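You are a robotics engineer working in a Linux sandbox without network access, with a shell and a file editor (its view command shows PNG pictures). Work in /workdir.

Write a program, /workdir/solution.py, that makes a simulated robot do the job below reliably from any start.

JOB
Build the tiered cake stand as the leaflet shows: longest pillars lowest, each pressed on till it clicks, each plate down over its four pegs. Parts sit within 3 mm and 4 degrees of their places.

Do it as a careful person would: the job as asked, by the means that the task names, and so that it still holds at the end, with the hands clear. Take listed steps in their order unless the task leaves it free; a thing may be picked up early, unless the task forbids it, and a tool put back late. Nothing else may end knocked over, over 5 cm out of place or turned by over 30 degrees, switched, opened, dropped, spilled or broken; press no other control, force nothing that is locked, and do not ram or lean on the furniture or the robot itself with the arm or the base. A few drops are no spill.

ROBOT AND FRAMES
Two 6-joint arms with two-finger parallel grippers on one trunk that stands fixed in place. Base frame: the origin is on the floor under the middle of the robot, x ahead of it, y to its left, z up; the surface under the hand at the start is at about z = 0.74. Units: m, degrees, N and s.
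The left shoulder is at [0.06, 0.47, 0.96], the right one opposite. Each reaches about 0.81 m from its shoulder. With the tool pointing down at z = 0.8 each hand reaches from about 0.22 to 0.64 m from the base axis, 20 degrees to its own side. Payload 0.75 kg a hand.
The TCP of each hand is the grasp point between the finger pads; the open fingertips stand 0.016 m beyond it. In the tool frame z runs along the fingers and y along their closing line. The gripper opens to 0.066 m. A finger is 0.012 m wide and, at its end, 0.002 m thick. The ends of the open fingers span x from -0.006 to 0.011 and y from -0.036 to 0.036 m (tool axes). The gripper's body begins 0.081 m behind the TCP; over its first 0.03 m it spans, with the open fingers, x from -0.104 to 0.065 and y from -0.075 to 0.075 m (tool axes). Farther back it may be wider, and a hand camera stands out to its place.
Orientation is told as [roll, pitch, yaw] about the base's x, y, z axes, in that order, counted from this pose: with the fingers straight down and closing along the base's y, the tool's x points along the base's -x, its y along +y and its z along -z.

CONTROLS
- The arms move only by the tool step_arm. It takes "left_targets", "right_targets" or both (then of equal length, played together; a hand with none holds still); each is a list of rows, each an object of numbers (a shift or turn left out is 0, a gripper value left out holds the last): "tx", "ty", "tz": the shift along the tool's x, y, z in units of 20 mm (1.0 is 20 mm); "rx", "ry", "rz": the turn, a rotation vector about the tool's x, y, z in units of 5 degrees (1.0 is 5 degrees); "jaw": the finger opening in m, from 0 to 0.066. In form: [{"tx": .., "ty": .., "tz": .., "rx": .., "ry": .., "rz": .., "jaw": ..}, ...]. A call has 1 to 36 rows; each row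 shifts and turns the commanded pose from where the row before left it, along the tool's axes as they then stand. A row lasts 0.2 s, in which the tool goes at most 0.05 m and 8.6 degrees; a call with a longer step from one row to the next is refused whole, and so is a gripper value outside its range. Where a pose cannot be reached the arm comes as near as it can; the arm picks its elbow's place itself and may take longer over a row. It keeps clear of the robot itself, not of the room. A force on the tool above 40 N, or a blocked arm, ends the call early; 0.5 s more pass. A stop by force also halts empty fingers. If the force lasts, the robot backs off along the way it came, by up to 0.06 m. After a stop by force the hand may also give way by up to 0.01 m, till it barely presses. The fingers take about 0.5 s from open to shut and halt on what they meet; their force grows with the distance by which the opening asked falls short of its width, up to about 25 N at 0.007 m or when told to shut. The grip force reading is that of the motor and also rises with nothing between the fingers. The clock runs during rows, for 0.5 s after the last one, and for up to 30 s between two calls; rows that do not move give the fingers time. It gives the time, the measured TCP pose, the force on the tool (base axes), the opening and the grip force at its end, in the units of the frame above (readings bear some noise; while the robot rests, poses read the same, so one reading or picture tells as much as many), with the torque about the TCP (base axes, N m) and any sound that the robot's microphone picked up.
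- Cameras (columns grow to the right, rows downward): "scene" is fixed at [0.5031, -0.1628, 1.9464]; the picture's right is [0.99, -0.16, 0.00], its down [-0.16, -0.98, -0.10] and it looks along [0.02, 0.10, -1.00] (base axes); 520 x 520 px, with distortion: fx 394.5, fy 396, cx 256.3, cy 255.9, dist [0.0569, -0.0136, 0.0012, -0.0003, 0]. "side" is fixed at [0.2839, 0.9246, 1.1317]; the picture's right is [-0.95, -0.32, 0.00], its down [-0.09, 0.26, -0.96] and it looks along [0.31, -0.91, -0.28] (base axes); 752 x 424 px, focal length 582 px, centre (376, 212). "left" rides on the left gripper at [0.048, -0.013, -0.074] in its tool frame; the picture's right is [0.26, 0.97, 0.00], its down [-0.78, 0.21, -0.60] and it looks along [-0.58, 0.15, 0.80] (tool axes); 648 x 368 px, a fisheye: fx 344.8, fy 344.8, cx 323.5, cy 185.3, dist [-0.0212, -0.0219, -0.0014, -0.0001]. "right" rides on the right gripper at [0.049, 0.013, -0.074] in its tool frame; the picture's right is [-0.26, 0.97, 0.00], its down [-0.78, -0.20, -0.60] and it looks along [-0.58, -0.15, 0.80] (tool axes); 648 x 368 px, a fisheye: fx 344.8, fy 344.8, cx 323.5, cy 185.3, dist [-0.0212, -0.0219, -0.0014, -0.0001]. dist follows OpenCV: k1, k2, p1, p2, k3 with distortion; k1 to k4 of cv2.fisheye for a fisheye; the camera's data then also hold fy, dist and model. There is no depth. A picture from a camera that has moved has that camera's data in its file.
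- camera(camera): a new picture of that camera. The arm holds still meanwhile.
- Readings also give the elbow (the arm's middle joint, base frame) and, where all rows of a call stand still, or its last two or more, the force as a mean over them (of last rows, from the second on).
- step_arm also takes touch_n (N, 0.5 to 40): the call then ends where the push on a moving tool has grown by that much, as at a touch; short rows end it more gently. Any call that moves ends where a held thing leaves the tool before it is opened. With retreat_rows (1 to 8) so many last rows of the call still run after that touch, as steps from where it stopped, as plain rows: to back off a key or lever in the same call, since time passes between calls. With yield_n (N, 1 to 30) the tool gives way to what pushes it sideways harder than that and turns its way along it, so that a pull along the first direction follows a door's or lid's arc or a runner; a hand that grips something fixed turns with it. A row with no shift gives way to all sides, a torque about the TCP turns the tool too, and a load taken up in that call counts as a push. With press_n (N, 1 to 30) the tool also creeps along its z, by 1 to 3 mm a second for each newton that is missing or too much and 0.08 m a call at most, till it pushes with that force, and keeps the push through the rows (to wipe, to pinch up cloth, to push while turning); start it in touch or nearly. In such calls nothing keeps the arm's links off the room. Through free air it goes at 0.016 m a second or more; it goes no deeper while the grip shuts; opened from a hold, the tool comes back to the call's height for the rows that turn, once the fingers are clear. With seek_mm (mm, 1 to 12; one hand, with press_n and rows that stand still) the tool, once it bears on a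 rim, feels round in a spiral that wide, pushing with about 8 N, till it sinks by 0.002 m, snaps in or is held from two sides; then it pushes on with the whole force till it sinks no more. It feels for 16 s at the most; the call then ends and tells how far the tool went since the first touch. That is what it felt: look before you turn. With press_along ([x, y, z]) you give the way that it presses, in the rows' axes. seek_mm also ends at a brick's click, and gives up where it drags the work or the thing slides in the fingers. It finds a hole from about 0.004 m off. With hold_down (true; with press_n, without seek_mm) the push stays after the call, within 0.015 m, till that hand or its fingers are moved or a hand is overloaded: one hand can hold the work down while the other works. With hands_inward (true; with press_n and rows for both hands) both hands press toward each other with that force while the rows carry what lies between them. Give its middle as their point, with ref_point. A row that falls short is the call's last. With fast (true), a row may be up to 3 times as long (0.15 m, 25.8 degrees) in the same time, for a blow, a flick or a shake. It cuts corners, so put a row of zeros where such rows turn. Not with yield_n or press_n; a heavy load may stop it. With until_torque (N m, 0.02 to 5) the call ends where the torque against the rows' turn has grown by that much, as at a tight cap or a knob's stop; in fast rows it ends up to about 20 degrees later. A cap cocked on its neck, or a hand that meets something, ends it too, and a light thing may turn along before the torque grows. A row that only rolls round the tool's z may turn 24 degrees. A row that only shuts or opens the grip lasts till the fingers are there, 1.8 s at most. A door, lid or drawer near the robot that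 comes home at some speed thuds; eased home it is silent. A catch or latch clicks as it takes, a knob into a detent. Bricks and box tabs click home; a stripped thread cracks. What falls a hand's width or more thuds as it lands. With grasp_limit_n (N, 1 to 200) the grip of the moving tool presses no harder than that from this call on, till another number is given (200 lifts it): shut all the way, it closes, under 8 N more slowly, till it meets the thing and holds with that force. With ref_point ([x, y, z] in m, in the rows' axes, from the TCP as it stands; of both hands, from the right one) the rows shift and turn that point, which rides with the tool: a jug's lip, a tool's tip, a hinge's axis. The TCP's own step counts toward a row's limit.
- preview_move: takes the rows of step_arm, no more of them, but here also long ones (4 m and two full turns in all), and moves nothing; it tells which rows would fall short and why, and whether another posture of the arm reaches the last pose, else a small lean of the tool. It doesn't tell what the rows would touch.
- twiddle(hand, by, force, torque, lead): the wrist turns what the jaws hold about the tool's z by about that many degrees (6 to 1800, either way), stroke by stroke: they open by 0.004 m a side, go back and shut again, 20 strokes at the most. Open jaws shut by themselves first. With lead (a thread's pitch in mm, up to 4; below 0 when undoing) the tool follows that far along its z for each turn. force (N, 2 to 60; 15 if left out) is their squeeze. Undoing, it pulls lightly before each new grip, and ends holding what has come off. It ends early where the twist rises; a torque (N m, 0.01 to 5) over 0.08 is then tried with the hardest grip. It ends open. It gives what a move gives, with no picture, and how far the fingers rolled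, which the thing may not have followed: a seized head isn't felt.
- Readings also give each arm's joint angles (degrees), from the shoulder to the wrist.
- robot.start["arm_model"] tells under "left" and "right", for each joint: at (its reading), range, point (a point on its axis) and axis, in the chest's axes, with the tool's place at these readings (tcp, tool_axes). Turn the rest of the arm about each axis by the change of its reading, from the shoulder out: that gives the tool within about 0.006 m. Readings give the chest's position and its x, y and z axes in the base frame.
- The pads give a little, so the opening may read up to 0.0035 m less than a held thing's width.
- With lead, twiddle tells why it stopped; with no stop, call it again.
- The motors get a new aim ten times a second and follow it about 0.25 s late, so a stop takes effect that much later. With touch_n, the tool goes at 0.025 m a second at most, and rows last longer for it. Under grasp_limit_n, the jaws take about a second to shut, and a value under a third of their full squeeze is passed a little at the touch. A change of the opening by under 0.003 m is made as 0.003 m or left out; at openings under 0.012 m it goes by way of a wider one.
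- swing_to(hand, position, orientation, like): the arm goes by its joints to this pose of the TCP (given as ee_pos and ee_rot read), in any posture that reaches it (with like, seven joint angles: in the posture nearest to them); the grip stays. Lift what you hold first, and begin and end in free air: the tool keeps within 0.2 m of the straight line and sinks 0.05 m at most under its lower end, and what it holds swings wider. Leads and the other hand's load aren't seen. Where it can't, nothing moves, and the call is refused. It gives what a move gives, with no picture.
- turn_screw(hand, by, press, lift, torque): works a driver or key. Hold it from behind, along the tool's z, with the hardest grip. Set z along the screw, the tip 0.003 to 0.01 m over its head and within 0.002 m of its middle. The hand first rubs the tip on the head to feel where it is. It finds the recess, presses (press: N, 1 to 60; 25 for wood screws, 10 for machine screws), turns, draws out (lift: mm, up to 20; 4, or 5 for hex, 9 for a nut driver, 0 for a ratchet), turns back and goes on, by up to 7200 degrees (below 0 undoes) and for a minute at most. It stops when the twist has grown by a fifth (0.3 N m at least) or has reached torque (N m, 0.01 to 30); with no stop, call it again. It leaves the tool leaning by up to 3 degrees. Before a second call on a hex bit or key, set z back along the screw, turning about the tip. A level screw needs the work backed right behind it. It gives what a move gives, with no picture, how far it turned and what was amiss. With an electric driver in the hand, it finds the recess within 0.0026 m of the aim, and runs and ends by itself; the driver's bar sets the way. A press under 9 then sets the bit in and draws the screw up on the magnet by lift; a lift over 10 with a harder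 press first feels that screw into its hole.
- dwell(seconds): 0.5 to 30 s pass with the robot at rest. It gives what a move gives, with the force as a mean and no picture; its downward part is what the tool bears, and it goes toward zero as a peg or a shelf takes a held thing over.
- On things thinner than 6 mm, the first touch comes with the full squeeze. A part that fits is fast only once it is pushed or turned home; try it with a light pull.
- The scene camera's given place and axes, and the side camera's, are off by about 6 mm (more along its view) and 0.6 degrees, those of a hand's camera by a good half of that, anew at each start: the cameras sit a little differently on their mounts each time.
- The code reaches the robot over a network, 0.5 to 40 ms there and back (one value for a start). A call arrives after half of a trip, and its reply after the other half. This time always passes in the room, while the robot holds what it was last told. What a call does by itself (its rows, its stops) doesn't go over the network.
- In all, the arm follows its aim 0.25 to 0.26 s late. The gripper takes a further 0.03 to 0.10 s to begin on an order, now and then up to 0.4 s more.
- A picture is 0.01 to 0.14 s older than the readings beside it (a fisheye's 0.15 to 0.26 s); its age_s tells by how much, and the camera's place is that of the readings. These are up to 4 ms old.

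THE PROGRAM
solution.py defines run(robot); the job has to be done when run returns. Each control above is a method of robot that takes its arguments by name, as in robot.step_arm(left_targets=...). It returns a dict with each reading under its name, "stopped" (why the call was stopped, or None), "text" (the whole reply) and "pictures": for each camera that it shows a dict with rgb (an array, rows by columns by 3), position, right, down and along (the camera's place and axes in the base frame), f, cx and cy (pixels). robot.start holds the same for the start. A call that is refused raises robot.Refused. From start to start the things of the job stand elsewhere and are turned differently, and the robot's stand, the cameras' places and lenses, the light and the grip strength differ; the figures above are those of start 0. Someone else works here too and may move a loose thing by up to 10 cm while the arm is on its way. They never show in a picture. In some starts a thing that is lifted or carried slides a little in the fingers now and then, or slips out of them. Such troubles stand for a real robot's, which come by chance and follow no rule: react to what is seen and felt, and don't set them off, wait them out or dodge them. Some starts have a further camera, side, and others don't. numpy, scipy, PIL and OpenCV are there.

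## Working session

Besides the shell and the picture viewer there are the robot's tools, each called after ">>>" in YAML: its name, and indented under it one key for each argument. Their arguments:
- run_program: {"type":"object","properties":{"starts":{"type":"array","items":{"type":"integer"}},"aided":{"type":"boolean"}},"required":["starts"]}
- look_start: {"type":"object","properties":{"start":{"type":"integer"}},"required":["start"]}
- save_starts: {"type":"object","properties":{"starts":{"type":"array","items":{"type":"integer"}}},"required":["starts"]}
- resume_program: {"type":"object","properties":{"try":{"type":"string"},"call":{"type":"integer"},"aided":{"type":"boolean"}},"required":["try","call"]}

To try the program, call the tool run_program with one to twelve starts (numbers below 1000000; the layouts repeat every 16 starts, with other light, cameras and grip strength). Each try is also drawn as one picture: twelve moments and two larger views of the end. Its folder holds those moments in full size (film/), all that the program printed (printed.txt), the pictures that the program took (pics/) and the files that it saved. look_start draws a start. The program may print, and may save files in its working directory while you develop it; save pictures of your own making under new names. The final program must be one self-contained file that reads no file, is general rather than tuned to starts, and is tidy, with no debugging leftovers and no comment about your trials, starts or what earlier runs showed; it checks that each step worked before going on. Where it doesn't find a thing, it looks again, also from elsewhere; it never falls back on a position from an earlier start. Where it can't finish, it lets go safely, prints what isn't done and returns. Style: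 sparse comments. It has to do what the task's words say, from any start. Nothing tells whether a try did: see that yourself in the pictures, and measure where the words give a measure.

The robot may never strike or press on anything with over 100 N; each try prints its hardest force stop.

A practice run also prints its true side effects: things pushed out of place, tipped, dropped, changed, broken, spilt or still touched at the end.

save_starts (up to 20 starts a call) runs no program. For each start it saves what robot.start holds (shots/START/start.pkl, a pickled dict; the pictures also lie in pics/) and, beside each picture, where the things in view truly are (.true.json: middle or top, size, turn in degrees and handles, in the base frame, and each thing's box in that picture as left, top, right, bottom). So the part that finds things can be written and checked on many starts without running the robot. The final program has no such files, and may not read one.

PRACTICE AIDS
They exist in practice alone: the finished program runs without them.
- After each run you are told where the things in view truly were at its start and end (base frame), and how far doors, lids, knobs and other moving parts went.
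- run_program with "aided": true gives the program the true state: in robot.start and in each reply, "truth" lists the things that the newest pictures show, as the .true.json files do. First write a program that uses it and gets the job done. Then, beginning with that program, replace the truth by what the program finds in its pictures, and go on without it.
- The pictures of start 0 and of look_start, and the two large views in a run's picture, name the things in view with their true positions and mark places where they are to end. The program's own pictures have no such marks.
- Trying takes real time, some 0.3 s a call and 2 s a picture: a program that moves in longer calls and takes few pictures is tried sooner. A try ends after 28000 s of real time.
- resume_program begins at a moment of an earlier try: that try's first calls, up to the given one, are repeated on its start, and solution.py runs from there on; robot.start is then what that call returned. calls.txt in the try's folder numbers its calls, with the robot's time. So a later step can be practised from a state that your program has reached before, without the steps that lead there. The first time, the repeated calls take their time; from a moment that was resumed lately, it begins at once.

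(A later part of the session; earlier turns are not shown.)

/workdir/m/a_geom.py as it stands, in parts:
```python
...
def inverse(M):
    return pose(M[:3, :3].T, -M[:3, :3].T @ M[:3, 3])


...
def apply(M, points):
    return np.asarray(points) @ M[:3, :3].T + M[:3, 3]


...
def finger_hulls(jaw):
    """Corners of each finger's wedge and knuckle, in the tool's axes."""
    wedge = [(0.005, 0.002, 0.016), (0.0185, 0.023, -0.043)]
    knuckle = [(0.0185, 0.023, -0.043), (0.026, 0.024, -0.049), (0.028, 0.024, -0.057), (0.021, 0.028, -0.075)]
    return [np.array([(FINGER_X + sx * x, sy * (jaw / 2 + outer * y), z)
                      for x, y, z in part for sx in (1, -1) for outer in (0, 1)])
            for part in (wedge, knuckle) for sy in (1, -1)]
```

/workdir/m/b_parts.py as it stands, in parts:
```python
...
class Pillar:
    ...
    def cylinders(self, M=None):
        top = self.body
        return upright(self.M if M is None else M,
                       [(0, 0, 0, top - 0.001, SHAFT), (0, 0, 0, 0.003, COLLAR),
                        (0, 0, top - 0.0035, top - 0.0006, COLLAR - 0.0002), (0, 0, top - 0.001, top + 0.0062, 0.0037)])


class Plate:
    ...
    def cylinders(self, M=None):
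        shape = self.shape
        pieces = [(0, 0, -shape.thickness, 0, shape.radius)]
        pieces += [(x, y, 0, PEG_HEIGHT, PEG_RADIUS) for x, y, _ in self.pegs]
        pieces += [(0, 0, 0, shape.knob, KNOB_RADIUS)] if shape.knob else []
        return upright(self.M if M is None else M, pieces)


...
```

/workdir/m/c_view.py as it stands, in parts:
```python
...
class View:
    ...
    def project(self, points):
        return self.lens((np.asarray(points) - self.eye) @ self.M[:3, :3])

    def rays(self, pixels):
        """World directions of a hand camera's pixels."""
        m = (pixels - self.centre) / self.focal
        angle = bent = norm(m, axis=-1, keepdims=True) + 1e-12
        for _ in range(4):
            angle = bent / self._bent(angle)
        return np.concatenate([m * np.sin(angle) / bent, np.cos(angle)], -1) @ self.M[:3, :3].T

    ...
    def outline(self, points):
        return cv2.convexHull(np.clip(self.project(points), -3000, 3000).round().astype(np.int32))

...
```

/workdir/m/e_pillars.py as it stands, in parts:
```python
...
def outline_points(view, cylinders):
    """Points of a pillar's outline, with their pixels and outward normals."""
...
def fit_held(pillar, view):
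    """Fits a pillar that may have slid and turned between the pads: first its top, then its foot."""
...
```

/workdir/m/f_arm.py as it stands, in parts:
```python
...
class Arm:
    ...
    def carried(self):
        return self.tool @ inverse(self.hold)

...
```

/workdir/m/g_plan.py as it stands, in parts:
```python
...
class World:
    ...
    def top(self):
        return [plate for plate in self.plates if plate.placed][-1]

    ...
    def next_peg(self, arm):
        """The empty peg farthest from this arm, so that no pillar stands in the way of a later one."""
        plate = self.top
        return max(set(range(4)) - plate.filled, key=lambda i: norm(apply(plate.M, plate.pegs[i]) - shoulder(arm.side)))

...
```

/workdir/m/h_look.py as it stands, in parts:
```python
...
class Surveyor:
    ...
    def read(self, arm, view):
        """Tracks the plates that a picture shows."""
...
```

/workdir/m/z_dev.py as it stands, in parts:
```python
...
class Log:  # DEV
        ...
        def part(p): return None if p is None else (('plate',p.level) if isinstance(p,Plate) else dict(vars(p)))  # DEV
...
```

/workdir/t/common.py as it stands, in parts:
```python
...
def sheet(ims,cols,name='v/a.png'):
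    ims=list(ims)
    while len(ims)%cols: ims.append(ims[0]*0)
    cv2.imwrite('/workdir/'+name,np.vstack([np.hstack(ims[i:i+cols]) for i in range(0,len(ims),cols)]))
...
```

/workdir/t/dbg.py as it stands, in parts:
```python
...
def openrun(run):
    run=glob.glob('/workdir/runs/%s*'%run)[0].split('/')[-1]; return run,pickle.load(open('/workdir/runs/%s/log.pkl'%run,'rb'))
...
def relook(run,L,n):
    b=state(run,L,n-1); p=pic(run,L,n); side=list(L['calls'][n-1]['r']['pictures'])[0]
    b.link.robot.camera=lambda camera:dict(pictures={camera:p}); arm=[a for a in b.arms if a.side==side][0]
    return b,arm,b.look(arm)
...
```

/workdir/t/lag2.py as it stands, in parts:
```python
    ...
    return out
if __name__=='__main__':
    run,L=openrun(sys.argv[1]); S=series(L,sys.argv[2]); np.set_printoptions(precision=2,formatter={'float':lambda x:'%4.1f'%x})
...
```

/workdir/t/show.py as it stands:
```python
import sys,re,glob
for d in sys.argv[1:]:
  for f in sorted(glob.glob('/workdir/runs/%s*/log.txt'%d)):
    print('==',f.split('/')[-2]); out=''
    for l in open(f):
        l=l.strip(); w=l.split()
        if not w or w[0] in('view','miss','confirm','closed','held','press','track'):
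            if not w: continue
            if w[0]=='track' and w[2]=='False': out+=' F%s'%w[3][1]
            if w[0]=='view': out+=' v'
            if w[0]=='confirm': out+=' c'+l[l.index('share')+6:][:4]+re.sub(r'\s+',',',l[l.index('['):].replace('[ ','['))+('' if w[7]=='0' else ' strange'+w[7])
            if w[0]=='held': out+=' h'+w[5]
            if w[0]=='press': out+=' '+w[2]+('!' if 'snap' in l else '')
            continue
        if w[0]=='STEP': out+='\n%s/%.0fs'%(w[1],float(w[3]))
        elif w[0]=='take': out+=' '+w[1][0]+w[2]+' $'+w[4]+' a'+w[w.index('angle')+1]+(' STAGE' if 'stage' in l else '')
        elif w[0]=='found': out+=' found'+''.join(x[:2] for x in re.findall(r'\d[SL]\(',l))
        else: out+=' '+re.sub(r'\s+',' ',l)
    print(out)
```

>>> run_program:
  starts: [16,17,18,19]
  aided: true

```text
start 16: the program ran to its end; ended at 275 s after 128 calls; force stops 0; side effects: cs pillar01 is still touched; picture: runs/019_start16/film.png
truly, at the start (base frame, m): cake stand base middle [0.552, -0.077, 0.754], turned -91.0 degrees; large cake plate middle [0.595, -0.361, 0.759], turned -87.0 degrees; medium cake plate middle [0.631, 0.215, 0.759], turned -88.0 degrees; small cake plate middle [0.463, 0.299, 0.77], turned -84.0 degrees; long pillar middle [0.446, -0.278, 0.76], turned -123.0 degrees; long pillar middle [0.462, -0.337, 0.789], turned -87.0 degrees; long pillar middle [0.465, -0.397, 0.789], turned -87.0 degrees; long pillar middle [0.525, -0.535, 0.752], turned -4.0 degrees; medium pillar middle [0.404, -0.28, 0.782], turned -87.0 degrees; medium pillar middle [0.407, -0.34, 0.782], turned -87.0 degrees; medium pillar middle [0.471, -0.479, 0.76], turned 162.0 degrees; medium pillar middle [0.407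, -0.444, 0.761], turned 27.0 degrees; short pillar middle [0.462, 0.19, 0.76], turned 91.0 degrees; short pillar middle [0.563, 0.092, 0.757], turned -97.0 degrees; short pillar middle [0.347, 0.2, 0.752], turned -6.0 degrees; short pillar middle [0.392, 0.074, 0.752], turned -138.0 degrees
truly, at the end (base frame, m): cake stand base middle [0.51, -0.041, 0.754], turned -92.0 degrees; large cake plate middle [0.595, -0.361, 0.759], turned -87.0 degrees; medium cake plate middle [0.631, 0.215, 0.759], turned -88.0 degrees; small cake plate middle [0.463, 0.299, 0.77], turned -84.0 degrees; long pillar middle [0.449, -0.28, 0.76], turned -33.0 degrees; long pillar middle [0.459, 0.01, 0.897], turned -128.0 degrees; long pillar middle [0.562, 0.009, 0.799], turned -148.0 degrees; long pillar middle [0.525, -0.535, 0.752], turned -4.0 degrees; medium pillar middle [0.404, -0.28, 0.782], turned -87.0 degrees; medium pillar middle [0.407, -0.34, 0.782], turned -87.0 degrees; medium pillar middle [0.472, -0.477, 0.76], turned 78.0 degrees; medium pillar middle [0.407, -0.444, 0.761], turned 27.0 degrees; short pillar middle [0.46, 0.19, 0.76], turned 176.0 degrees; short pillar middle [0.561, 0.095, 0.757], turned -133.0 degrees; short pillar middle [0.347, 0.2, 0.752], turned -6.0 degrees; short pillar middle [0.454, 0.426, 0.752], turned 179.0 degrees
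Trying again: the left arm cannot get above its goal
Trying again: the pillar does not lie in the hand as it should
Trying again: there is no place to lay a pillar
Trying again: there is no place to lay a pillar

start 17: the program ran to its end; ended at 673 s after 370 calls; force stops 0; side effects: cs pillar00 is still touched; picture: runs/019_start17/film.png
truly, at the start (base frame, m): cake stand base middle [0.472, -0.048, 0.754], turned -88.0 degrees; large cake plate middle [0.495, -0.325, 0.759], turned -90.0 degrees; medium cake plate middle [0.538, 0.324, 0.759], turned -89.0 degrees; small cake plate middle [0.375, 0.386, 0.77], turned -89.0 degrees; long pillar middle [0.353, -0.223, 0.76], turned -87.0 degrees; long pillar middle [0.386, -0.481, 0.752], turned 6.0 degrees; long pillar middle [0.33, -0.411, 0.76], turned 46.0 degrees; long pillar middle [0.364, -0.415, 0.789], turned -90.0 degrees; medium pillar middle [0.355, -0.337, 0.76], turned 121.0 degrees; medium pillar middle [0.308, -0.295, 0.782], turned -90.0 degrees; medium pillar middle [0.308, -0.355, 0.782], turned -90.0 degrees; medium pillar middle [0.31, -0.481, 0.752], turned -14.0 degrees; short pillar middle [0.407, 0.278, 0.775], turned -89.0 degrees; short pillar middle [0.416, 0.171, 0.757], turned -84.0 degrees; short pillar middle [0.356, 0.277, 0.76], turned -33.0 degrees; short pillar middle [0.306, 0.163, 0.752], turned -127.0 degrees
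truly, at the end (base frame, m): cake stand base middle [0.472, -0.048, 0.754], turned -88.0 degrees; large cake plate middle [0.495, -0.325, 0.759], turned -90.0 degrees; medium cake plate middle [0.538, 0.324, 0.759], turned -89.0 degrees; small cake plate middle [0.375, 0.386, 0.77], turned -89.0 degrees; long pillar middle [0.525, -0.121, 0.83], turned -86.0 degrees; long pillar middle [0.386, -0.481, 0.752], turned 6.0 degrees; long pillar middle [0.301, 0.075, 0.752], turned 0.0 degrees; long pillar middle [0.521, 0.005, 0.799], turned -86.0 degrees; medium pillar middle [0.355, -0.337, 0.76], turned 121.0 degrees; medium pillar middle [0.308, -0.295, 0.782], turned -90.0 degrees; medium pillar middle [0.308, -0.355, 0.782], turned -90.0 degrees; medium pillar middle [0.31, -0.481, 0.752], turned -14.0 degrees; short pillar middle [0.407, 0.278, 0.775], turned -89.0 degrees; short pillar middle [0.416, 0.171, 0.757], turned -84.0 degrees; short pillar middle [0.356, 0.277, 0.76], turned -33.0 degrees; short pillar middle [0.306, 0.163, 0.752], turned -127.0 degrees
Trying again: the pillar does not lie in the hand as it should
Trying again: the pillar does not lie in the hand as it should
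Trying again: the pillar does not lie in the hand as it should
Trying again: a pillar would not click onto its peg

start 18: the program ran to its end; ended at 291 s after 159 calls; force stops 0; side effects: cs pillar00 is still touched; picture: runs/019_start18/film.png
truly, at the start (base frame, m): cake stand base middle [0.59, 0.023, 0.754], turned -86.0 degrees; large cake plate middle [0.645, -0.275, 0.759], turned -90.0 degrees; medium cake plate middle [0.665, 0.314, 0.759], turned -89.0 degrees; small cake plate middle [0.502, 0.377, 0.77], turned -89.0 degrees; long pillar middle [0.514, -0.185, 0.789], turned -90.0 degrees; long pillar middle [0.514, -0.245, 0.789], turned -90.0 degrees; long pillar middle [0.54, -0.451, 0.752], turned -103.0 degrees; long pillar middle [0.488, -0.426, 0.757], turned -150.0 degrees; medium pillar middle [0.458, -0.185, 0.782], turned -90.0 degrees; medium pillar middle [0.518, -0.357, 0.76], turned 63.0 degrees; medium pillar middle [0.517, -0.305, 0.76], turned 41.0 degrees; medium pillar middle [0.458, -0.365, 0.782], turned -90.0 degrees; short pillar middle [0.507, 0.28, 0.76], turned 26.0 degrees; short pillar middle [0.572, 0.226, 0.76], turned 60.0 degrees; short pillar middle [0.657, 0.423, 0.76], turned 57.0 degrees; short pillar middle [0.492, 0.213, 0.76], turned -24.0 degrees
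truly, at the end (base frame, m): cake stand base middle [0.521, -0.007, 0.754], turned -94.0 degrees; large cake plate middle [0.645, -0.275, 0.759], turned -90.0 degrees; medium cake plate middle [0.665, 0.314, 0.759], turned -89.0 degrees; small cake plate middle [0.502, 0.377, 0.77], turned -89.0 degrees; long pillar middle [0.473, 0.051, 0.89], turned -110.0 degrees; long pillar middle [0.576, 0.041, 0.799], turned -131.0 degrees; long pillar middle [0.54, -0.451, 0.752], turned -103.0 degrees; long pillar middle [0.488, -0.426, 0.757], turned -150.0 degrees; medium pillar middle [0.458, -0.185, 0.782], turned -90.0 degrees; medium pillar middle [0.518, -0.357, 0.76], turned 63.0 degrees; medium pillar middle [0.517, -0.305, 0.76], turned 41.0 degrees; medium pillar middle [0.458, -0.365, 0.782], turned -90.0 degrees; short pillar middle [0.507, 0.28, 0.76], turned 26.0 degrees; short pillar middle [0.572, 0.226, 0.76], turned 60.0 degrees; short pillar middle [0.657, 0.423, 0.76], turned 57.0 degrees; short pillar middle [0.492, 0.213, 0.76], turned -24.0 degrees
Trying again: something is in the way of the right hand
Trying again: the pillar does not lie in the hand as it should
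Trying again: there is no place to lay a pillar
Trying again: there is no place to lay a pillar

start 19: the program ran to its end; ended at 1083 s after 597 calls; force stops 0; side effects: none; picture: runs/019_start19/film.png
truly, at the start (base frame, m): cake stand base middle [0.466, 0.03, 0.754], turned -108.0 degrees; large cake plate middle [0.545, -0.275, 0.759], turned -90.0 degrees; medium cake plate middle [0.582, 0.362, 0.759], turned -85.0 degrees; small cake plate middle [0.414, 0.413, 0.77], turned -85.0 degrees; long pillar middle [0.414, -0.185, 0.789], turned -90.0 degrees; long pillar middle [0.414, -0.245, 0.789], turned -90.0 degrees; long pillar middle [0.414, -0.305, 0.789], turned -90.0 degrees; long pillar middle [0.356, -0.342, 0.76], turned -103.0 degrees; medium pillar middle [0.358, -0.185, 0.782], turned -90.0 degrees; medium pillar middle [0.347, -0.294, 0.76], turned -87.0 degrees; medium pillar middle [0.437, -0.434, 0.752], turned 13.0 degrees; medium pillar middle [0.344, -0.483, 0.752], turned 64.0 degrees; short pillar middle [0.454, 0.308, 0.775], turned -85.0 degrees; short pillar middle [0.451, 0.23, 0.76], turned 0.0 degrees; short pillar middle [0.501, 0.461, 0.76], turned 3.0 degrees; short pillar middle [0.382, 0.292, 0.76], turned -78.0 degrees
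truly, at the end (base frame, m): cake stand base middle [0.466, 0.03, 0.754], turned -108.0 degrees; large cake plate middle [0.465, 0.03, 0.843], turned -63.0 degrees; medium cake plate middle [0.464, 0.031, 0.908], turned -18.0 degrees; small cake plate middle [0.464, 0.031, 0.97], turned 117.0 degrees; long pillar middle [0.498, -0.035, 0.799], turned -116.0 degrees; long pillar middle [0.433, 0.094, 0.799], turned -118.0 degrees; long pillar middle [0.53, 0.062, 0.799], turned -155.0 degrees; long pillar middle [0.401, -0.002, 0.799], turned -61.0 degrees; medium pillar middle [0.482, 0.081, 0.871], turned -173.0 degrees; medium pillar middle [0.516, 0.013, 0.871], turned -114.0 degrees; medium pillar middle [0.413, 0.047, 0.871], turned -68.0 degrees; medium pillar middle [0.448, -0.021, 0.871], turned -17.0 degrees; short pillar middle [0.432, 0.015, 0.929], turned -148.0 degrees; short pillar middle [0.496, 0.047, 0.929], turned 112.0 degrees; short pillar middle [0.448, 0.063, 0.929], turned 89.0 degrees; short pillar middle [0.48, -0.001, 0.929], turned 93.0 degrees
Trying again: the pillar does not lie in the hand as it should
```

```bash
cd /workdir; python3 t/show.py 019; grep -h "held" runs/019_start1[678]/log.txt | cut -c1-110; cat t/look.py
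```

```text
== 019_start16

0/0s v v v v v v v v v Fo v v v v found2L2L2L2L found1L0S0L1S0L1L0S1S missing [0, 0, 0] site [ 0.532 -0.033 0.759] [-0.02 0.04 0. ]
32/74s l2 $3.0 a90 STAGE v c0.64[1.,0.8,0.1]
47/115s l2 $18.5 a135 STAGE v c0.67[0.9,0.7,0.3] TROUBLE 49 the left arm cannot get above its goal
49/118s v v v v v v v found2L2L2L2L missing [0, 0, 0] site [ 0.518 -0.044 0.759] [-0.035 0.03 0. ]
66/155s drag right [-0.035 0.03 0. ] cost 0.8 v
84/192s r0 $0.2 a50 c0.67[-0.4,-1.,0.6] h49.6 v h49.6 2.5 2.1 1.4!
113/245s r0 $0.1 a50 c0.79[-0.3,-0.7,0.9] TROUBLE 126 the pillar does not lie in the hand as it should
126/272s TROUBLE 127 there is no place to lay a pillar
127/273s TROUBLE 128 there is no place to lay a pillar
== 019_start17

0/0s v F0 v v v v F0 v v v F3 v v v v v v found2L2S2L2L found0L1L0S1S0L0L0L1S v found0L1S0S1L0L1L0L1S missing [0, 0, 0] site [ 0.472 -0.051 0.757] [0. 0. 0.]
37/91s r0 $0.2 a50 c0.74[0.5,-0.3,0.4] h49.3 v h51.6 -1.0 -1.2 -1.6!
63/141s r0 $0.2 a50 v c0.70[0.2,-0.6,-0.1] TROUBLE 74 the pillar does not lie in the hand as it should
74/172s v v v v v v v found1S0L0L1L1L0L1S missing [0, 0, 0] site [ 0.471 -0.051 0.757] [0. 0. 0.]
98/224s r0 $0.2 a50 v c0.63[2.2,0.1,-0.1] TROUBLE 110 the pillar does not lie in the hand as it should
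110/257s v v v v v v v found0L1S1L1L0L1S0L missing [0, 0, 0] site [ 0.472 -0.052 0.757] [0. 0. 0.]
134/313s r0 $0.3 a50 v c0.68[0.9,1.,-0.,] TROUBLE 145 the pillar does not lie in the hand as it should
145/344s v v v v v v v found1L1L1S0L0L1S v found1L1S1L1L1S0L v v v v v v v found2S0L2L2L2L missing [1, -1, 0] site [ 0.471 -0.052 0.757] [0. 0. 0.]
187/443s r0 $0.2 a50 v c0.67[2.,0.,0.1] h61.6 h60.7 -6.8 h59.7 -8.4 h60.6 -10.6 h60.0 -9.9 h61.3 -12.3 h60.3 -11.4 h60.6 -6.4 h60.6 -11.7 h61.6 -8.8 h61.7 -10.2 h61.5 -8.3 h61.5 -10.7 h60.3 -11.5 h60.1 -8.4 h60.8 -9.9 h60.5 -9.2 TROUBLE 370 a pillar would not click onto its peg
== 019_start18

0/0s v v F0 v v v v v v v v v v v v found2L2L2L2L found0S1L0L1S1L0L1S0S missing [0, 0, 0] site [ 0.519 -0.01 0.757] [-0.07 -0.03 0. ]
34/70s drag right [-0.035 -0.015 0. ] cost 1.3 TROUBLE 50 something is in the way of the right hand
50/105s v v v v v v v found0S1L1L0L1S0L1S0S missing [0, 0, 0] site [ 0.519 -0.01 0.757] [-0.07 -0.03 0. ]
67/144s drag right [-0.035 -0.015 0. ] cost 1.3 v
84/175s drag right [-0.039 -0.009 -0. ] cost 1.3 F0 v v
107/208s r0 $0.7 a50 c0.55[-0.4,-1.,0.1] h49.6 v h49.5 0.9 0.3 -0.7!
140/258s r0 $0.3 a45 F0 c0.65[0.1,-1.2,0.3] h45.1 v TROUBLE 157 the pillar does not lie in the hand as it should
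157/287s TROUBLE 158 there is no place to lay a pillar
158/290s TROUBLE 159 there is no place to lay a pillar
== 019_start19

0/0s v v v v v v v F3 v F3 Fo v v v v v v found2S2L2L2L found0S0L1L1S1L0S1L0S missing [0, 0, 0] site [0.472 0.033 0.758] [0. 0. 0.]
34/70s r0 $0.5 a50 c0.76[0.3,-0.6,0.5] h49.9 v h49.8 4.4 4.5 3.6!
64/127s r0 $0.2 a50 c0.78[0.,-0.7,0.5] h49.5 v h49.5 2.3 1.5!
88/173s r0 $0.1 a50 c0.77[1.6,-0.1,0.5] h48.3 h49.5 2.8 1.8!
117/213s r0 $0.4 a50 v c0.65[1.6,-0.3,0.,] h49.7 h49.3 2.0 1.4!
140/260s rplate $0.6 a25 hang 152 True (1, (24), 24, (2), 2, (0.6)) [-0.3 0.5 0.1] [ 0.3 -0.2 -0.2] hang 155 True (1, (24), 24, (2), 2, (0.3)) [-0.2 -0.4 0.1] [-0.1 0. -0.2] 0.1 0.0 v plate lies [-0.4 0.1 -0.3] [-0.5 -1.4 -0.1 0.8] 0.9
169/301s r1 $0.1 a50 c0.79[0.9,-0.3,0.2] h49.7 v h49.8 3.0 2.0!
194/345s r1 $1.1 a60 v c0.74[0.3,0.3,0.1] h59.2 h59.4 8.0 h61.9 8.6 h67.5 9.7 F3 h67.7 10.1 F1 F3 h68.1 10.1 F1 F3 h69.0 6.8 F1 F3 h72.1 0.8 0.1!
288/487s r1 $1.5 a60 STAGE v c0.60[-1.,-1.2,-0.2]
308/529s r1 $0.1 a50 v c0.75[-1.6,0.7,0.1] h49.6 h49.5 1.6 1.2!
335/577s r1 $1.7 a120 STAGE v c0.71[-0.7,-0.4,-0.2]
352/615s r1 $0.1 a50 v c0.74[-4.7,-1.3,0.1] h49.5 h49.5 1.5 1.1 0.7!
380/659s lplate $0.4 a20 v hang 397 True (2, (38), 39, (2), 4, (1.2)) [-0.7 -1.3 -0.5] [0. 0.3 0.5] hang 400 True (2, (39), 40, (4), 4, (0.6)) [0.5 1.1 0. ] [ 0.1 -0.2 -0.3] -1.0 -1.1 v plate lies [-0.7 1.2 -1.7] [-1.6 -1.8 -1.9 -1.6] 1.4
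411/718s l2 $0.3 a50 v c0.53[3.1,0.6,-0.2] h48.1 v h48.1 2.1 2.0 1.2!
439/764s l2 $1.2 a60 v c0.54[0.6,1.8,-0.2] TROUBLE 451 the pillar does not lie in the hand as it should
451/797s v v v v v v found2S2L2L missing [0, 0, 0] site [0.473 0.032 0.758] [0. 0. 0.]
474/847s l2 $0.8 a50 v c0.60[0.3,-0.3,0.2] h50.4 h50.4 8.9 h50.7 2.8 2.0!
508/902s l2 $0.8 a45 c0.76[-0.7,-0.3,0.5] h45.0 h44.8 5.2 5.1 0.5!
531/942s l2 $1.5 a75 STAGE v c0.78[-0.,0.3,0.2]
546/982s l2 $0.2 a50 v c0.65[3.2,-2.5,-0.,] h51.1 h51.0 0.5!
565/1021s lplate $0.4 a20 hang 578 True (3, (40), 40, (2), 2, (0.6)) [ 0.1 -1. 0.5] [-0.6 0.3 0.2] hang 581 True (3, (40), 40, (2), 2, (1.4)) [-1.4 0.7 -0.6] [ 0.4 -1.1 0.6] -0.6 -0.4 v plate lies [-0.8 0. -0.6] [-0.8 -0.2 -0.5 -1.1] 0.9
  held 95 share 0.65 angle 49.6 [(0.4), (0.36)] foot [-0.6  0.7 -0.1]
  held 100 share 0.65 angle 49.6 [(0.4), (0.38)] foot [ 0.1 -0.5  0.2]
  held 47 share 0.40 angle 49.3 [(1.6), (0.29)] foot [ 1.1  2.1 -3. ]
  held 52 share 0.35 angle 51.6 [(-4.8), (0.38)] foot [-3.  -1.7  5.4]
  held 198 share 0.37 angle 61.6 [(-10.8), (0.27)] foot [-9.1 -0.6  9.8]
  held 200 share 0.35 angle 60.7 [(0.8), (0.31)] foot [-1.7  0.1  1.3]
  held 212 share 0.38 angle 59.7 [(0.8), (0.23)] foot [ 0.2 -1.2  2.1]
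  held 225 share 0.31 angle 60.6 [(0.8), (0.25)] foot [-9.2  0.8  9.2]
  held 235 share 0.34 angle 60.0 [(2.0), (0.25)] foot [ 0.7 -0.1  0.2]
  held 246 share 0.37 angle 61.3 [(0.4), (0.19)] foot [-1.1  0.2 -0.4]
  held 253 share 0.34 angle 60.3 [(2.4), (0.21)] foot [ 0.9 -0.3  0.3]
  held 265 share 0.32 angle 60.6 [(1.2), (0.22)] foot [-0.8  0.3  0.7]
  held 278 share 0.30 angle 60.6 [(1.6), (0.23)] foot [ 0.6  0.2 -1. ]
  held 286 share 0.33 angle 61.6 [(0.8), (0.29)] foot [-1.4 -0.4 -0.2]
  held 295 share 0.36 angle 61.7 [(0.4), (0.25)] foot [ 0.2  0.3 -0.9]
  held 307 share 0.42 angle 61.5 [(2.0), (0.2)] foot [ 0.7 -0.4 -0.6]
  held 319 share 0.35 angle 61.5 [(1.6), (0.27)] foot [-0.5  0.1  0.1]
  held 327 share 0.34 angle 60.3 [(2.4), (0.17)] foot [1.1 0.1 1.4]
  held 336 share 0.30 angle 60.1 [(2.0), (0.23)] foot [0.3 0.1 0.5]
  held 348 share 0.33 angle 60.8 [(0.8), (0.23)] foot [-1.5  0.3  0.8]
  held 361 share 0.33 angle 60.5 [(2.0), (0.23)] foot [ 0.6 -0.6 -0.1]
  held 121 share 0.54 angle 49.6 [(2.4), (0.17)] foot [-0.1 -2.1  0.2]
  held 126 share 0.57 angle 49.5 [(0.8), (0.31)] foot [0.1 0.2 0.2]
  held 152 share 0.53 angle 45.1 [(-0.0), (0.29)] foot [-0.5  1.1 -0.6]
exec(open('/workdir/t/dbg.py').read())
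run,L=openrun(sys.argv[1]); ims=[]
for n in map(int,sys.argv[2:]):
    b,arm,v=relook(run,L,n); im=draw(v,b); cv2.putText(im,str(n),(5,360),0,0.7,(0,255,255),2); ims.append(im)
sheet(ims,min(3,len(ims)) if len(ims)!=4 else 2); print('\n'.join(LOG.lines))
```

```bash
cd /workdir; tail -qn1 runs/019*/log.txt | cut -c1-80; grep -h STEP runs/019_start19/log.txt | tail -1; cat t/common.py | head -30; cat > t/held.py <<'E'
exec(open('/workdir/t/dbg.py').read())
def held_case(run,L,n):
    b,arm,v=relook(run,L,n); arm.part.M=arm.carried; return b,arm,v
def show(v,p,p0,crop=True):
    im=v.rgb[...,::-1].copy(); k=2
    im=cv2.resize(im,None,fx=k,fy=k,interpolation=cv2.INTER_CUBIC)
    for pp,col in ((p0,(255,0,0)),(p,(0,0,255))):
        for a in outline_points(v,pp.cylinders())[1]: cv2.circle(im,tuple(((a+.5)*k-.5).round().astype(int).tolist()),1,col,-1)
    c=(v.project(p0.middle)*k).astype(int); x=np.clip(c[0]-200,0,im.shape[1]-400); y=np.clip(c[1]-200,0,im.shape[0]-400)
    return im[y:y+400,x:x+400].copy()
if __name__=='__main__':
    ims=[]
    for a in sys.argv[1:]:
        r,n=a.split(':'); run,L=openrun(r); b,arm,v=held_case(run,L,int(n)); p0=copy.deepcopy(arm.part); s=fit_held(arm.part,v)
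        im=show(v,arm.part,p0); cv2.putText(im,'%s %.2f'%(a[-9:],s),(5,390),0,0.6,(0,255,255),2); ims.append(im)
    sheet(ims,4)
E
python3 t/held.py 019_start16:126 019_start17:47 019_start17:74 019_start17:110 019_start17:198 019_start18:157 019_start19:451 019_start19:$(grep -m1 "angle 59.4" runs/019_start19/log.txt | awk '{print $2}')
```

```text
TROUBLE 128 there is no place to lay a pillar
TROUBLE 370 a pillar would not click onto its peg
TROUBLE 159 there is no place to lay a pillar
  plate lies [-0.8  0.  -0.6] [-0.8 -0.2 -0.5 -1.1] 0.9
STEP 565 clock 1020.8 cpu 49
import pickle,glob,sys,time,os
for f in sorted(glob.glob('/workdir/m/*.py')): exec(compile(open(f).read(),f,'exec'))
np.set_printoptions(precision=3,suppress=True,linewidth=220)
def rp(r,h): return pose(Rotation.from_euler('xyz',r[h+'_ee_rot'],degrees=True).as_matrix()@DOWN_POSE,r[h+'_ee_pos'])
def load(s):
    L=pickle.load(open(glob.glob('/workdir/runs/01[12]_start%d/log.pkl'%s)[0],'rb')); st=L[0]['r']
    mounts={h:inverse(rp(st,h))@camera_pose(st['pictures'][h]) for h in SIDES}
    views=[]; truth={}
    for l in L:
        for t in l['r'].get('truth',[]): truth[(t['name'],tuple(np.round(t['centre'],2)))]=t
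        if l['name']!='camera': continue
        h=list(l['r']['pictures'])[0]; v=View(l['r']['pictures'][h]); v.tag=l['tag']
        if h=='scene': scene=v; tr=l['r']['truth']; continue
        q0=rad(l['last'][h+'_joint angles'])[[0,1,3,4,5,6]]
        v.side=h; v.q=min(postures(h,v.M@inverse(mounts[h])),key=lambda q:np.abs(q-q0).sum()); v.jaw=l['last'][h+'_opening']; v.load=0.
        views.append(v)
    return mounts,scene,views,tr
def true_plates(tr):
    return [next(t for t in tr if n in t['name']) for n in ('base','large','medium cake','small')]
def sheet(ims,cols,name='v/a.png'):
    ims=list(ims)
    while len(ims)%cols: ims.append(ims[0]*0)
    cv2.imwrite('/workdir/'+name,np.vstack([np.hstack(ims[i:i+cols]) for i in range(0,len(ims),cols)]))
def calibrate(s,log=False):
    mounts,scene,views,tr=load(s); K=Tracker(mounts); TP=true_plates(tr)
    for p,t in zip(K.plates,TP):
        z=TABLE+(0.018 if p.level==0 else 0.014)
        f=find_discs(scene,p.shape,z,[0.55,0],0.6)
        if log: print(p.shape.name,[(round(float(a),2),(b[:2]-t['centre'][:2]).round(3)) for a,b in f])
        K.expect(p,pose(p=f[0][1]),0.015,0.002,rad(0.15),1.0)
```

View /workdir/v/a.png

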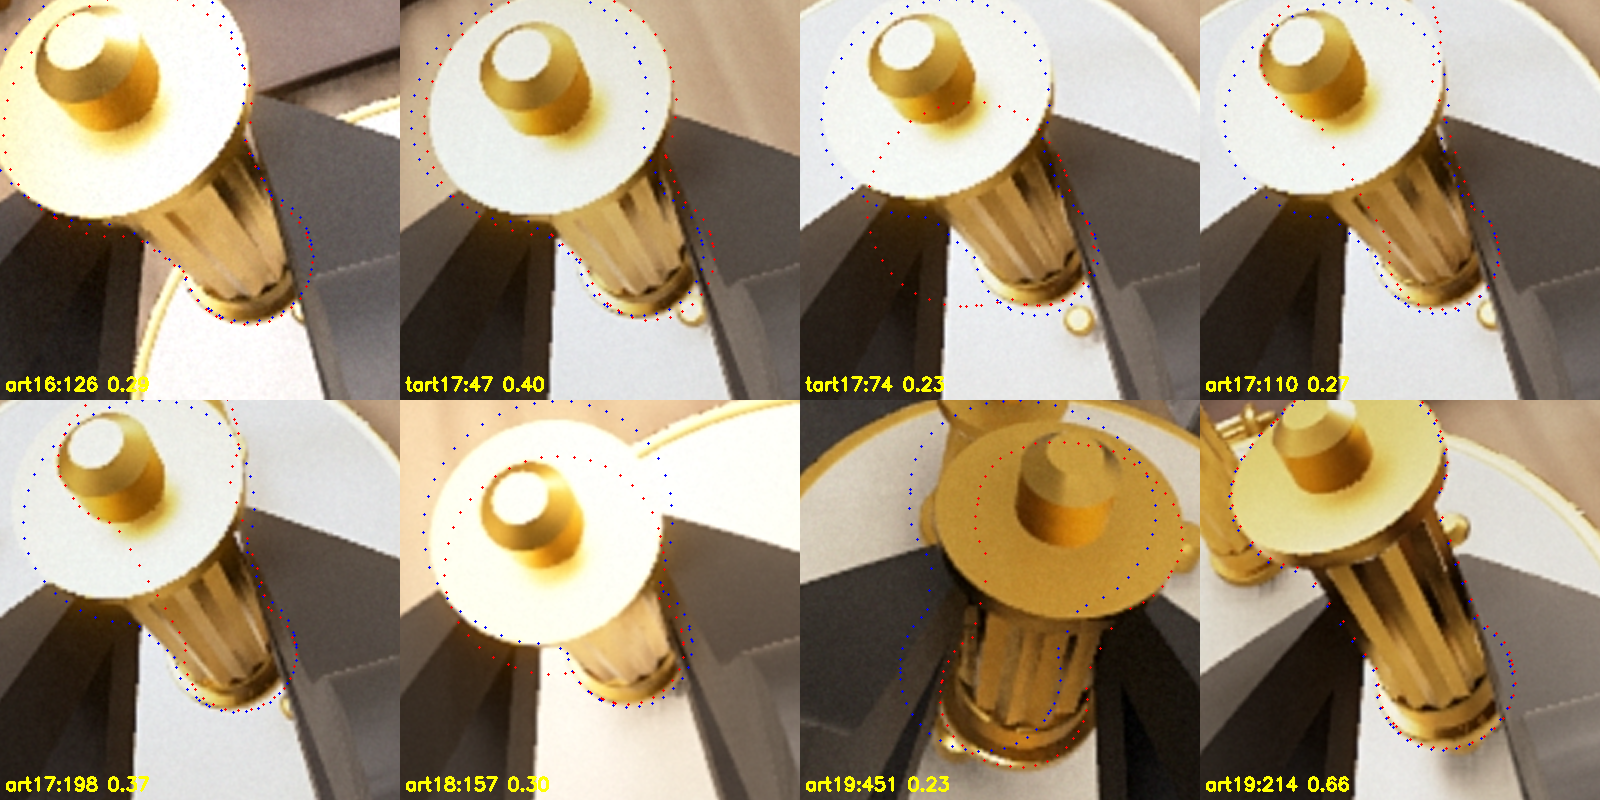

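```bash
cd /workdir; awk '/STEP 194/,/STEP 288/' runs/019_start19/log.txt | cut -c1-120 | grep -v "track.*(\(2\|3\|0\)," | head -36; python3 - <<'E'
exec(open('t/dbg.py').read())
run,L=openrun('019_start19')
for n in (212,214,226):
  if L['calls'][n-1]['name']=='camera':
    b,arm,v=relook(run,L,n); print(n,arm.carried[:3,3],arm.carried[:3,2],b.world.top.M[:3,3],apply(b.world.top.M,b.world.top.pegs[b.world.next_peg(arm)]),np.degrees(arm.q).round())
    for t in L['calls'][n-1]['r']['truth']:
        if 'large' in t['name'] or ('medium pillar' in t['name'] and t['centre'][2]>0.8): print('   ',{k:v for k,v in t.items() if k not in('box','size')})
E
```

```text
STEP 194 clock 344.7 cpu 19
take right 1 cost 1.1 [ 0.391 -0.288  0.763] angle 60 0.044 
 view right gain 9.7 of 12 [ 42.  44.  67. -13. 116. -19.]
  confirm 196 share 0.74 mean 0.91 strange 0 [0.3 0.3 0.1]
    miss 199 [-0.2  0.6  3.2] 0.4
    miss 201 [-0.9 -0.8 -0.5] 0.3
    miss 202 [ 0.1 -0.1 -0.8] 0.3
    miss 202 [ 0.1 -0.1 -0.8] 0.3
    miss 203 [4.4 3.8 1.6] 0.7
    miss 206 [0.4 0.9 0.9] 0.3
  closed 0.0164
  track 212 True (1, (26), 27, (1), 1, (37.9)) doubt 0.8 slack [-0.6  0.  -0.9]
  held 212 share 0.60 angle 59.2 [(0.4), (0.18)] foot [2.4 2.  0.8]
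  track 214 True (1, (29), 30, (1), 1, (19.0)) doubt 0.7 slack [-0.6  0.2 -0.9]
  held 214 share 0.66 angle 59.4 [(-1.6), (0.34)] foot [0.2 0.5 0.1]
    miss 216 [-0.4 -0.5 11.9] 0.2
    miss 217 [0.3 0.1 8. ] 0.9
   press h 8.0  0.0164
  track 222 True (1, (33), 33, (0), 1, (10.2)) doubt 0.7 slack [-0.2  0.  -0.6]
  held 222 share 0.68 angle 61.9 [(-4.0), (0.42)] foot [-0.9 -0.2 -1.1]
    miss 229 [ 0.1 -0.1 17.7] 0.6
    miss 230 [1.1 2.2 8.4] 0.8
   press h 8.6  0.0168
  track 235 True (1, (27), 28, (0), 1, (6.1)) doubt 0.8 slack [-0.2 -0.  -0.6]
  held 235 share 0.65 angle 67.5 [(-6.8), (0.42)] foot [-0.9 -0.2 -2.4]
    miss 239 [ 0.3 -0.3 11.2] 0.3
    miss 240 [1.9 0.9 9.5] 0.9
   press h 9.7  0.0168
  held 245 share 0.58 angle 67.7 [(-1.2), (0.17)] foot [0.1 0.2 0.3]
    miss 252 [ 0.5 -0.1 16.8] 0.7
    miss 253 [ 2.5  1.9 10. ] 1.3
   press h 10.1  0.0168
  track 258 False (1, (22), 28, (0), 1, (2.2)) doubt 1.9 slack [0. 0. 0.]
  held 258 share 0.53 angle 68.1 [(-2.4), (0.24)] foot [ 0.  -0.  -0.2]
    miss 262 [ 0.6 -0.1 13.2] 2.0
    miss 263 [3.5 1.4 9.8] 2.6
212 [0.523 0.016 0.872] [0.009 0.004 1.   ] [0.475 0.032 0.837] [0.526 0.016 0.837] [34. 46. 68. 71. 44. 88.]
    {'name': 'large cake plate', 'centre': [0.466, 0.03, 0.843], 'yaw': -63.0, 'tilt': 0, 'foot_top_z': [0.832, 0.854]}
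    {'name': 'medium pillar', 'centre': [0.483, 0.081, 0.871], 'yaw': -172.0, 'tilt': 0, 'foot_top_z': [0.837, 0.905]}
    {'name': 'medium pillar', 'centre': [0.518, 0.016, 0.907], 'yaw': -114.0, 'tilt': 1, 'foot_top_z': [0.872, 0.941]}
214 [0.526 0.016 0.857] [-0.001  0.002  1.   ] [0.475 0.031 0.837] [0.527 0.016 0.838] [34. 47. 68. 73. 43. 84.]
    {'name': 'large cake plate', 'centre': [0.466, 0.03, 0.843], 'yaw': -63.0, 'tilt': 0, 'foot_top_z': [0.832, 0.854]}
    {'name': 'medium pillar', 'centre': [0.483, 0.081, 0.871], 'yaw': -172.0, 'tilt': 0, 'foot_top_z': [0.837, 0.905]}
    {'name': 'medium pillar', 'centre': [0.519, 0.015, 0.891], 'yaw': -114.0, 'tilt': 0, 'foot_top_z': [0.856, 0.925]}
```

```bash
cd /workdir; python3 t/look.py 019_start19 196 212 214 222
```

```text
  track 2 True (1, (26), 27, (1), 1, (37.9)) doubt 0.8 slack [-0.6  0.  -0.9]
  track 2 True (3, (38), 38, (0), 1, (0.6)) doubt 0.8 slack [-0.6  0.1 -0.9]
  track 3 True (1, (29), 30, (1), 1, (19.0)) doubt 0.7 slack [-0.6  0.2 -0.9]
  track 4 True (1, (33), 33, (0), 1, (10.2)) doubt 0.7 slack [-0.2  0.  -0.6]
```

View /workdir/v/a.png

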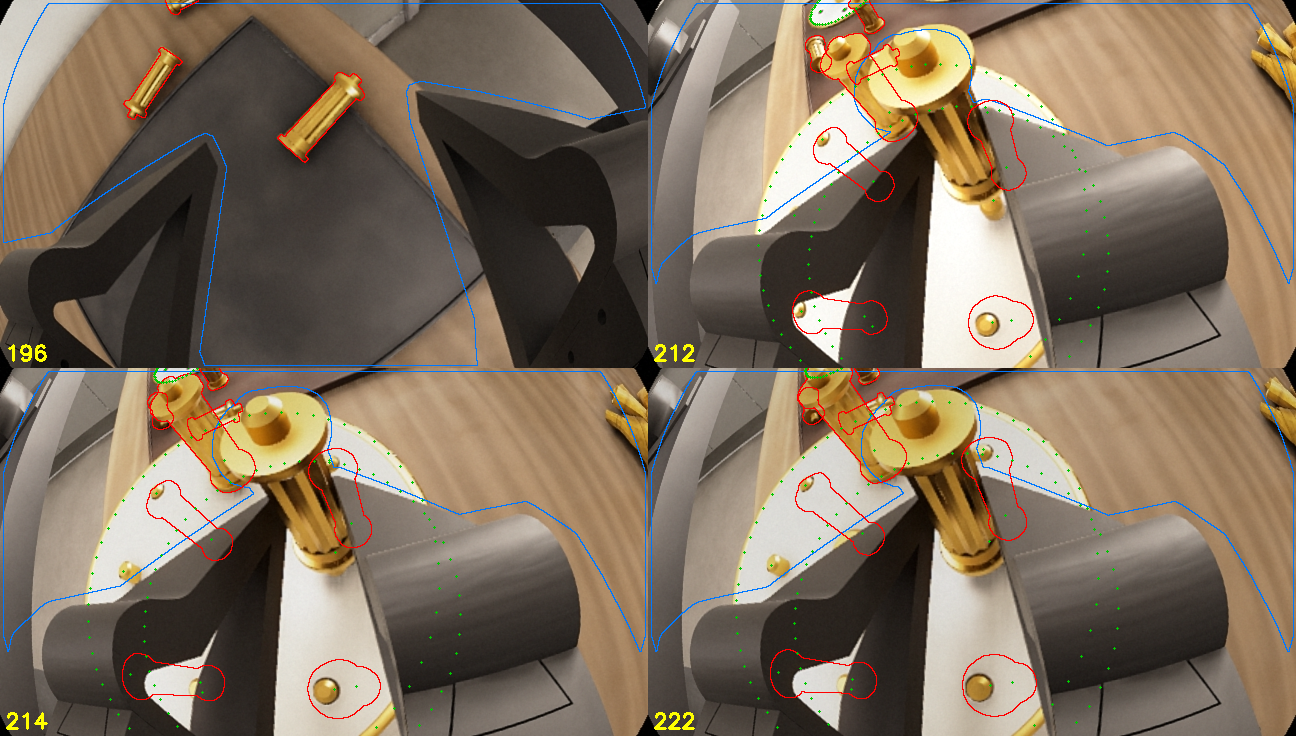

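```bash
cd /workdir; python3 - <<'E'
exec(open('t/dbg.py').read())
ims=[]
def case(r,n):
    run,L=openrun(r); b,arm,v=relook(run,L,n); return b,arm,v
def edge(v,y,x0,x1,sign):
    row=v.blue[y,x0:x1]; g=np.gradient(row)*sign; return x0+g.argmax()
b,arm,v=case('019_start19',214); T=inverse(v.tool); print('jaw',v.jaw,arm.side,apply(T,v.eye))
def back(v,px,yy):
    T=inverse(v.tool); e=apply(T,v.eye); d=v.rays(np.array([px],float))[0]@T[:3,:3].T; p=e+d*(yy-e[1])/d[1]; return (p[[0,2]]*1e3).round(1)
for y in range(200,366,27):
    a=edge(v,y,255,300,1); c=edge(v,y,350,425,-1); print(y,a,back(v,(a,y),-0.0088),c,back(v,(c,y),0.0088))
b,arm,v=case('019_start19',196); print('jaw',v.jaw)
for px in ((418,95),(470,185),(520,265),(560,330),(572,362),(548,152),(600,150),(640,160)): print(px,back(v,px,0.033))
for px in ((206,143),(196,200),(186,280),(180,360),(160,170),(100,215),(65,240)): print(px,back(v,px,-0.033))
for r,n in (('019_start19',214),('019_start19',196),('019_start19',451),('019_start19',400)):
    b,arm,v=case(r,n); im=(255*(v.rgb[...,::-1]/255)**0.55).astype(np.uint8).copy()
    for corners,col in zip(finger_hulls(v.jaw),((0,0,255),(0,0,255),(255,0,0),(255,0,0))):
        E=[np.linspace(a,c,6) for a,c in itertools.combinations(apply(v.tool,corners),2)]; cv2.polylines(im,[v.outline(np.vstack(E))],True,col,1)
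    ims.append(im)
sheet(ims,2)
E
```

```text
jaw 0.0164 right [ 0.048  0.017 -0.075]
200 283 [-5.2 -3.9] 358 [-28.   17.8]
227 281 [ -6.4 -13.3] 365 [-42.2  18.5]
254 279 [ -7.2 -21.6] 372 [-59.8  20. ]
281 278 [ -8.5 -28.7] 379 [-82.9  22.8]
308 276 [ -9.  -35.6] 385 [-104.7   20.9]
335 274 [ -9.4 -42. ] 388 [-101.     2.7]
362 273 [-10.1 -47.9] 399 [-224.6   39.1]
jaw 0.0655
(418, 95) [ 8.5 12.2]
(470, 185) [  8.3 -29.2]
(520, 265) [ 11.9 -51. ]
(560, 330) [ 15.1 -63. ]
(572, 362) [ 15.3 -67.2]
(548, 152) [ 29.9 -52.3]
(600, 150) [ 34.7 -59.5]
(640, 160) [ 36.7 -63.7]
(206, 143) [ 7.5 16.5]
(196, 200) [ 0.8 -4.2]
(186, 280) [ -6.5 -26.9]
(180, 360) [-12.3 -46.6]
(160, 170) [ 16.6 -11.5]
(100, 215) [ 23.2 -35.7]
(65, 240) [ 26.6 -45.9]
```

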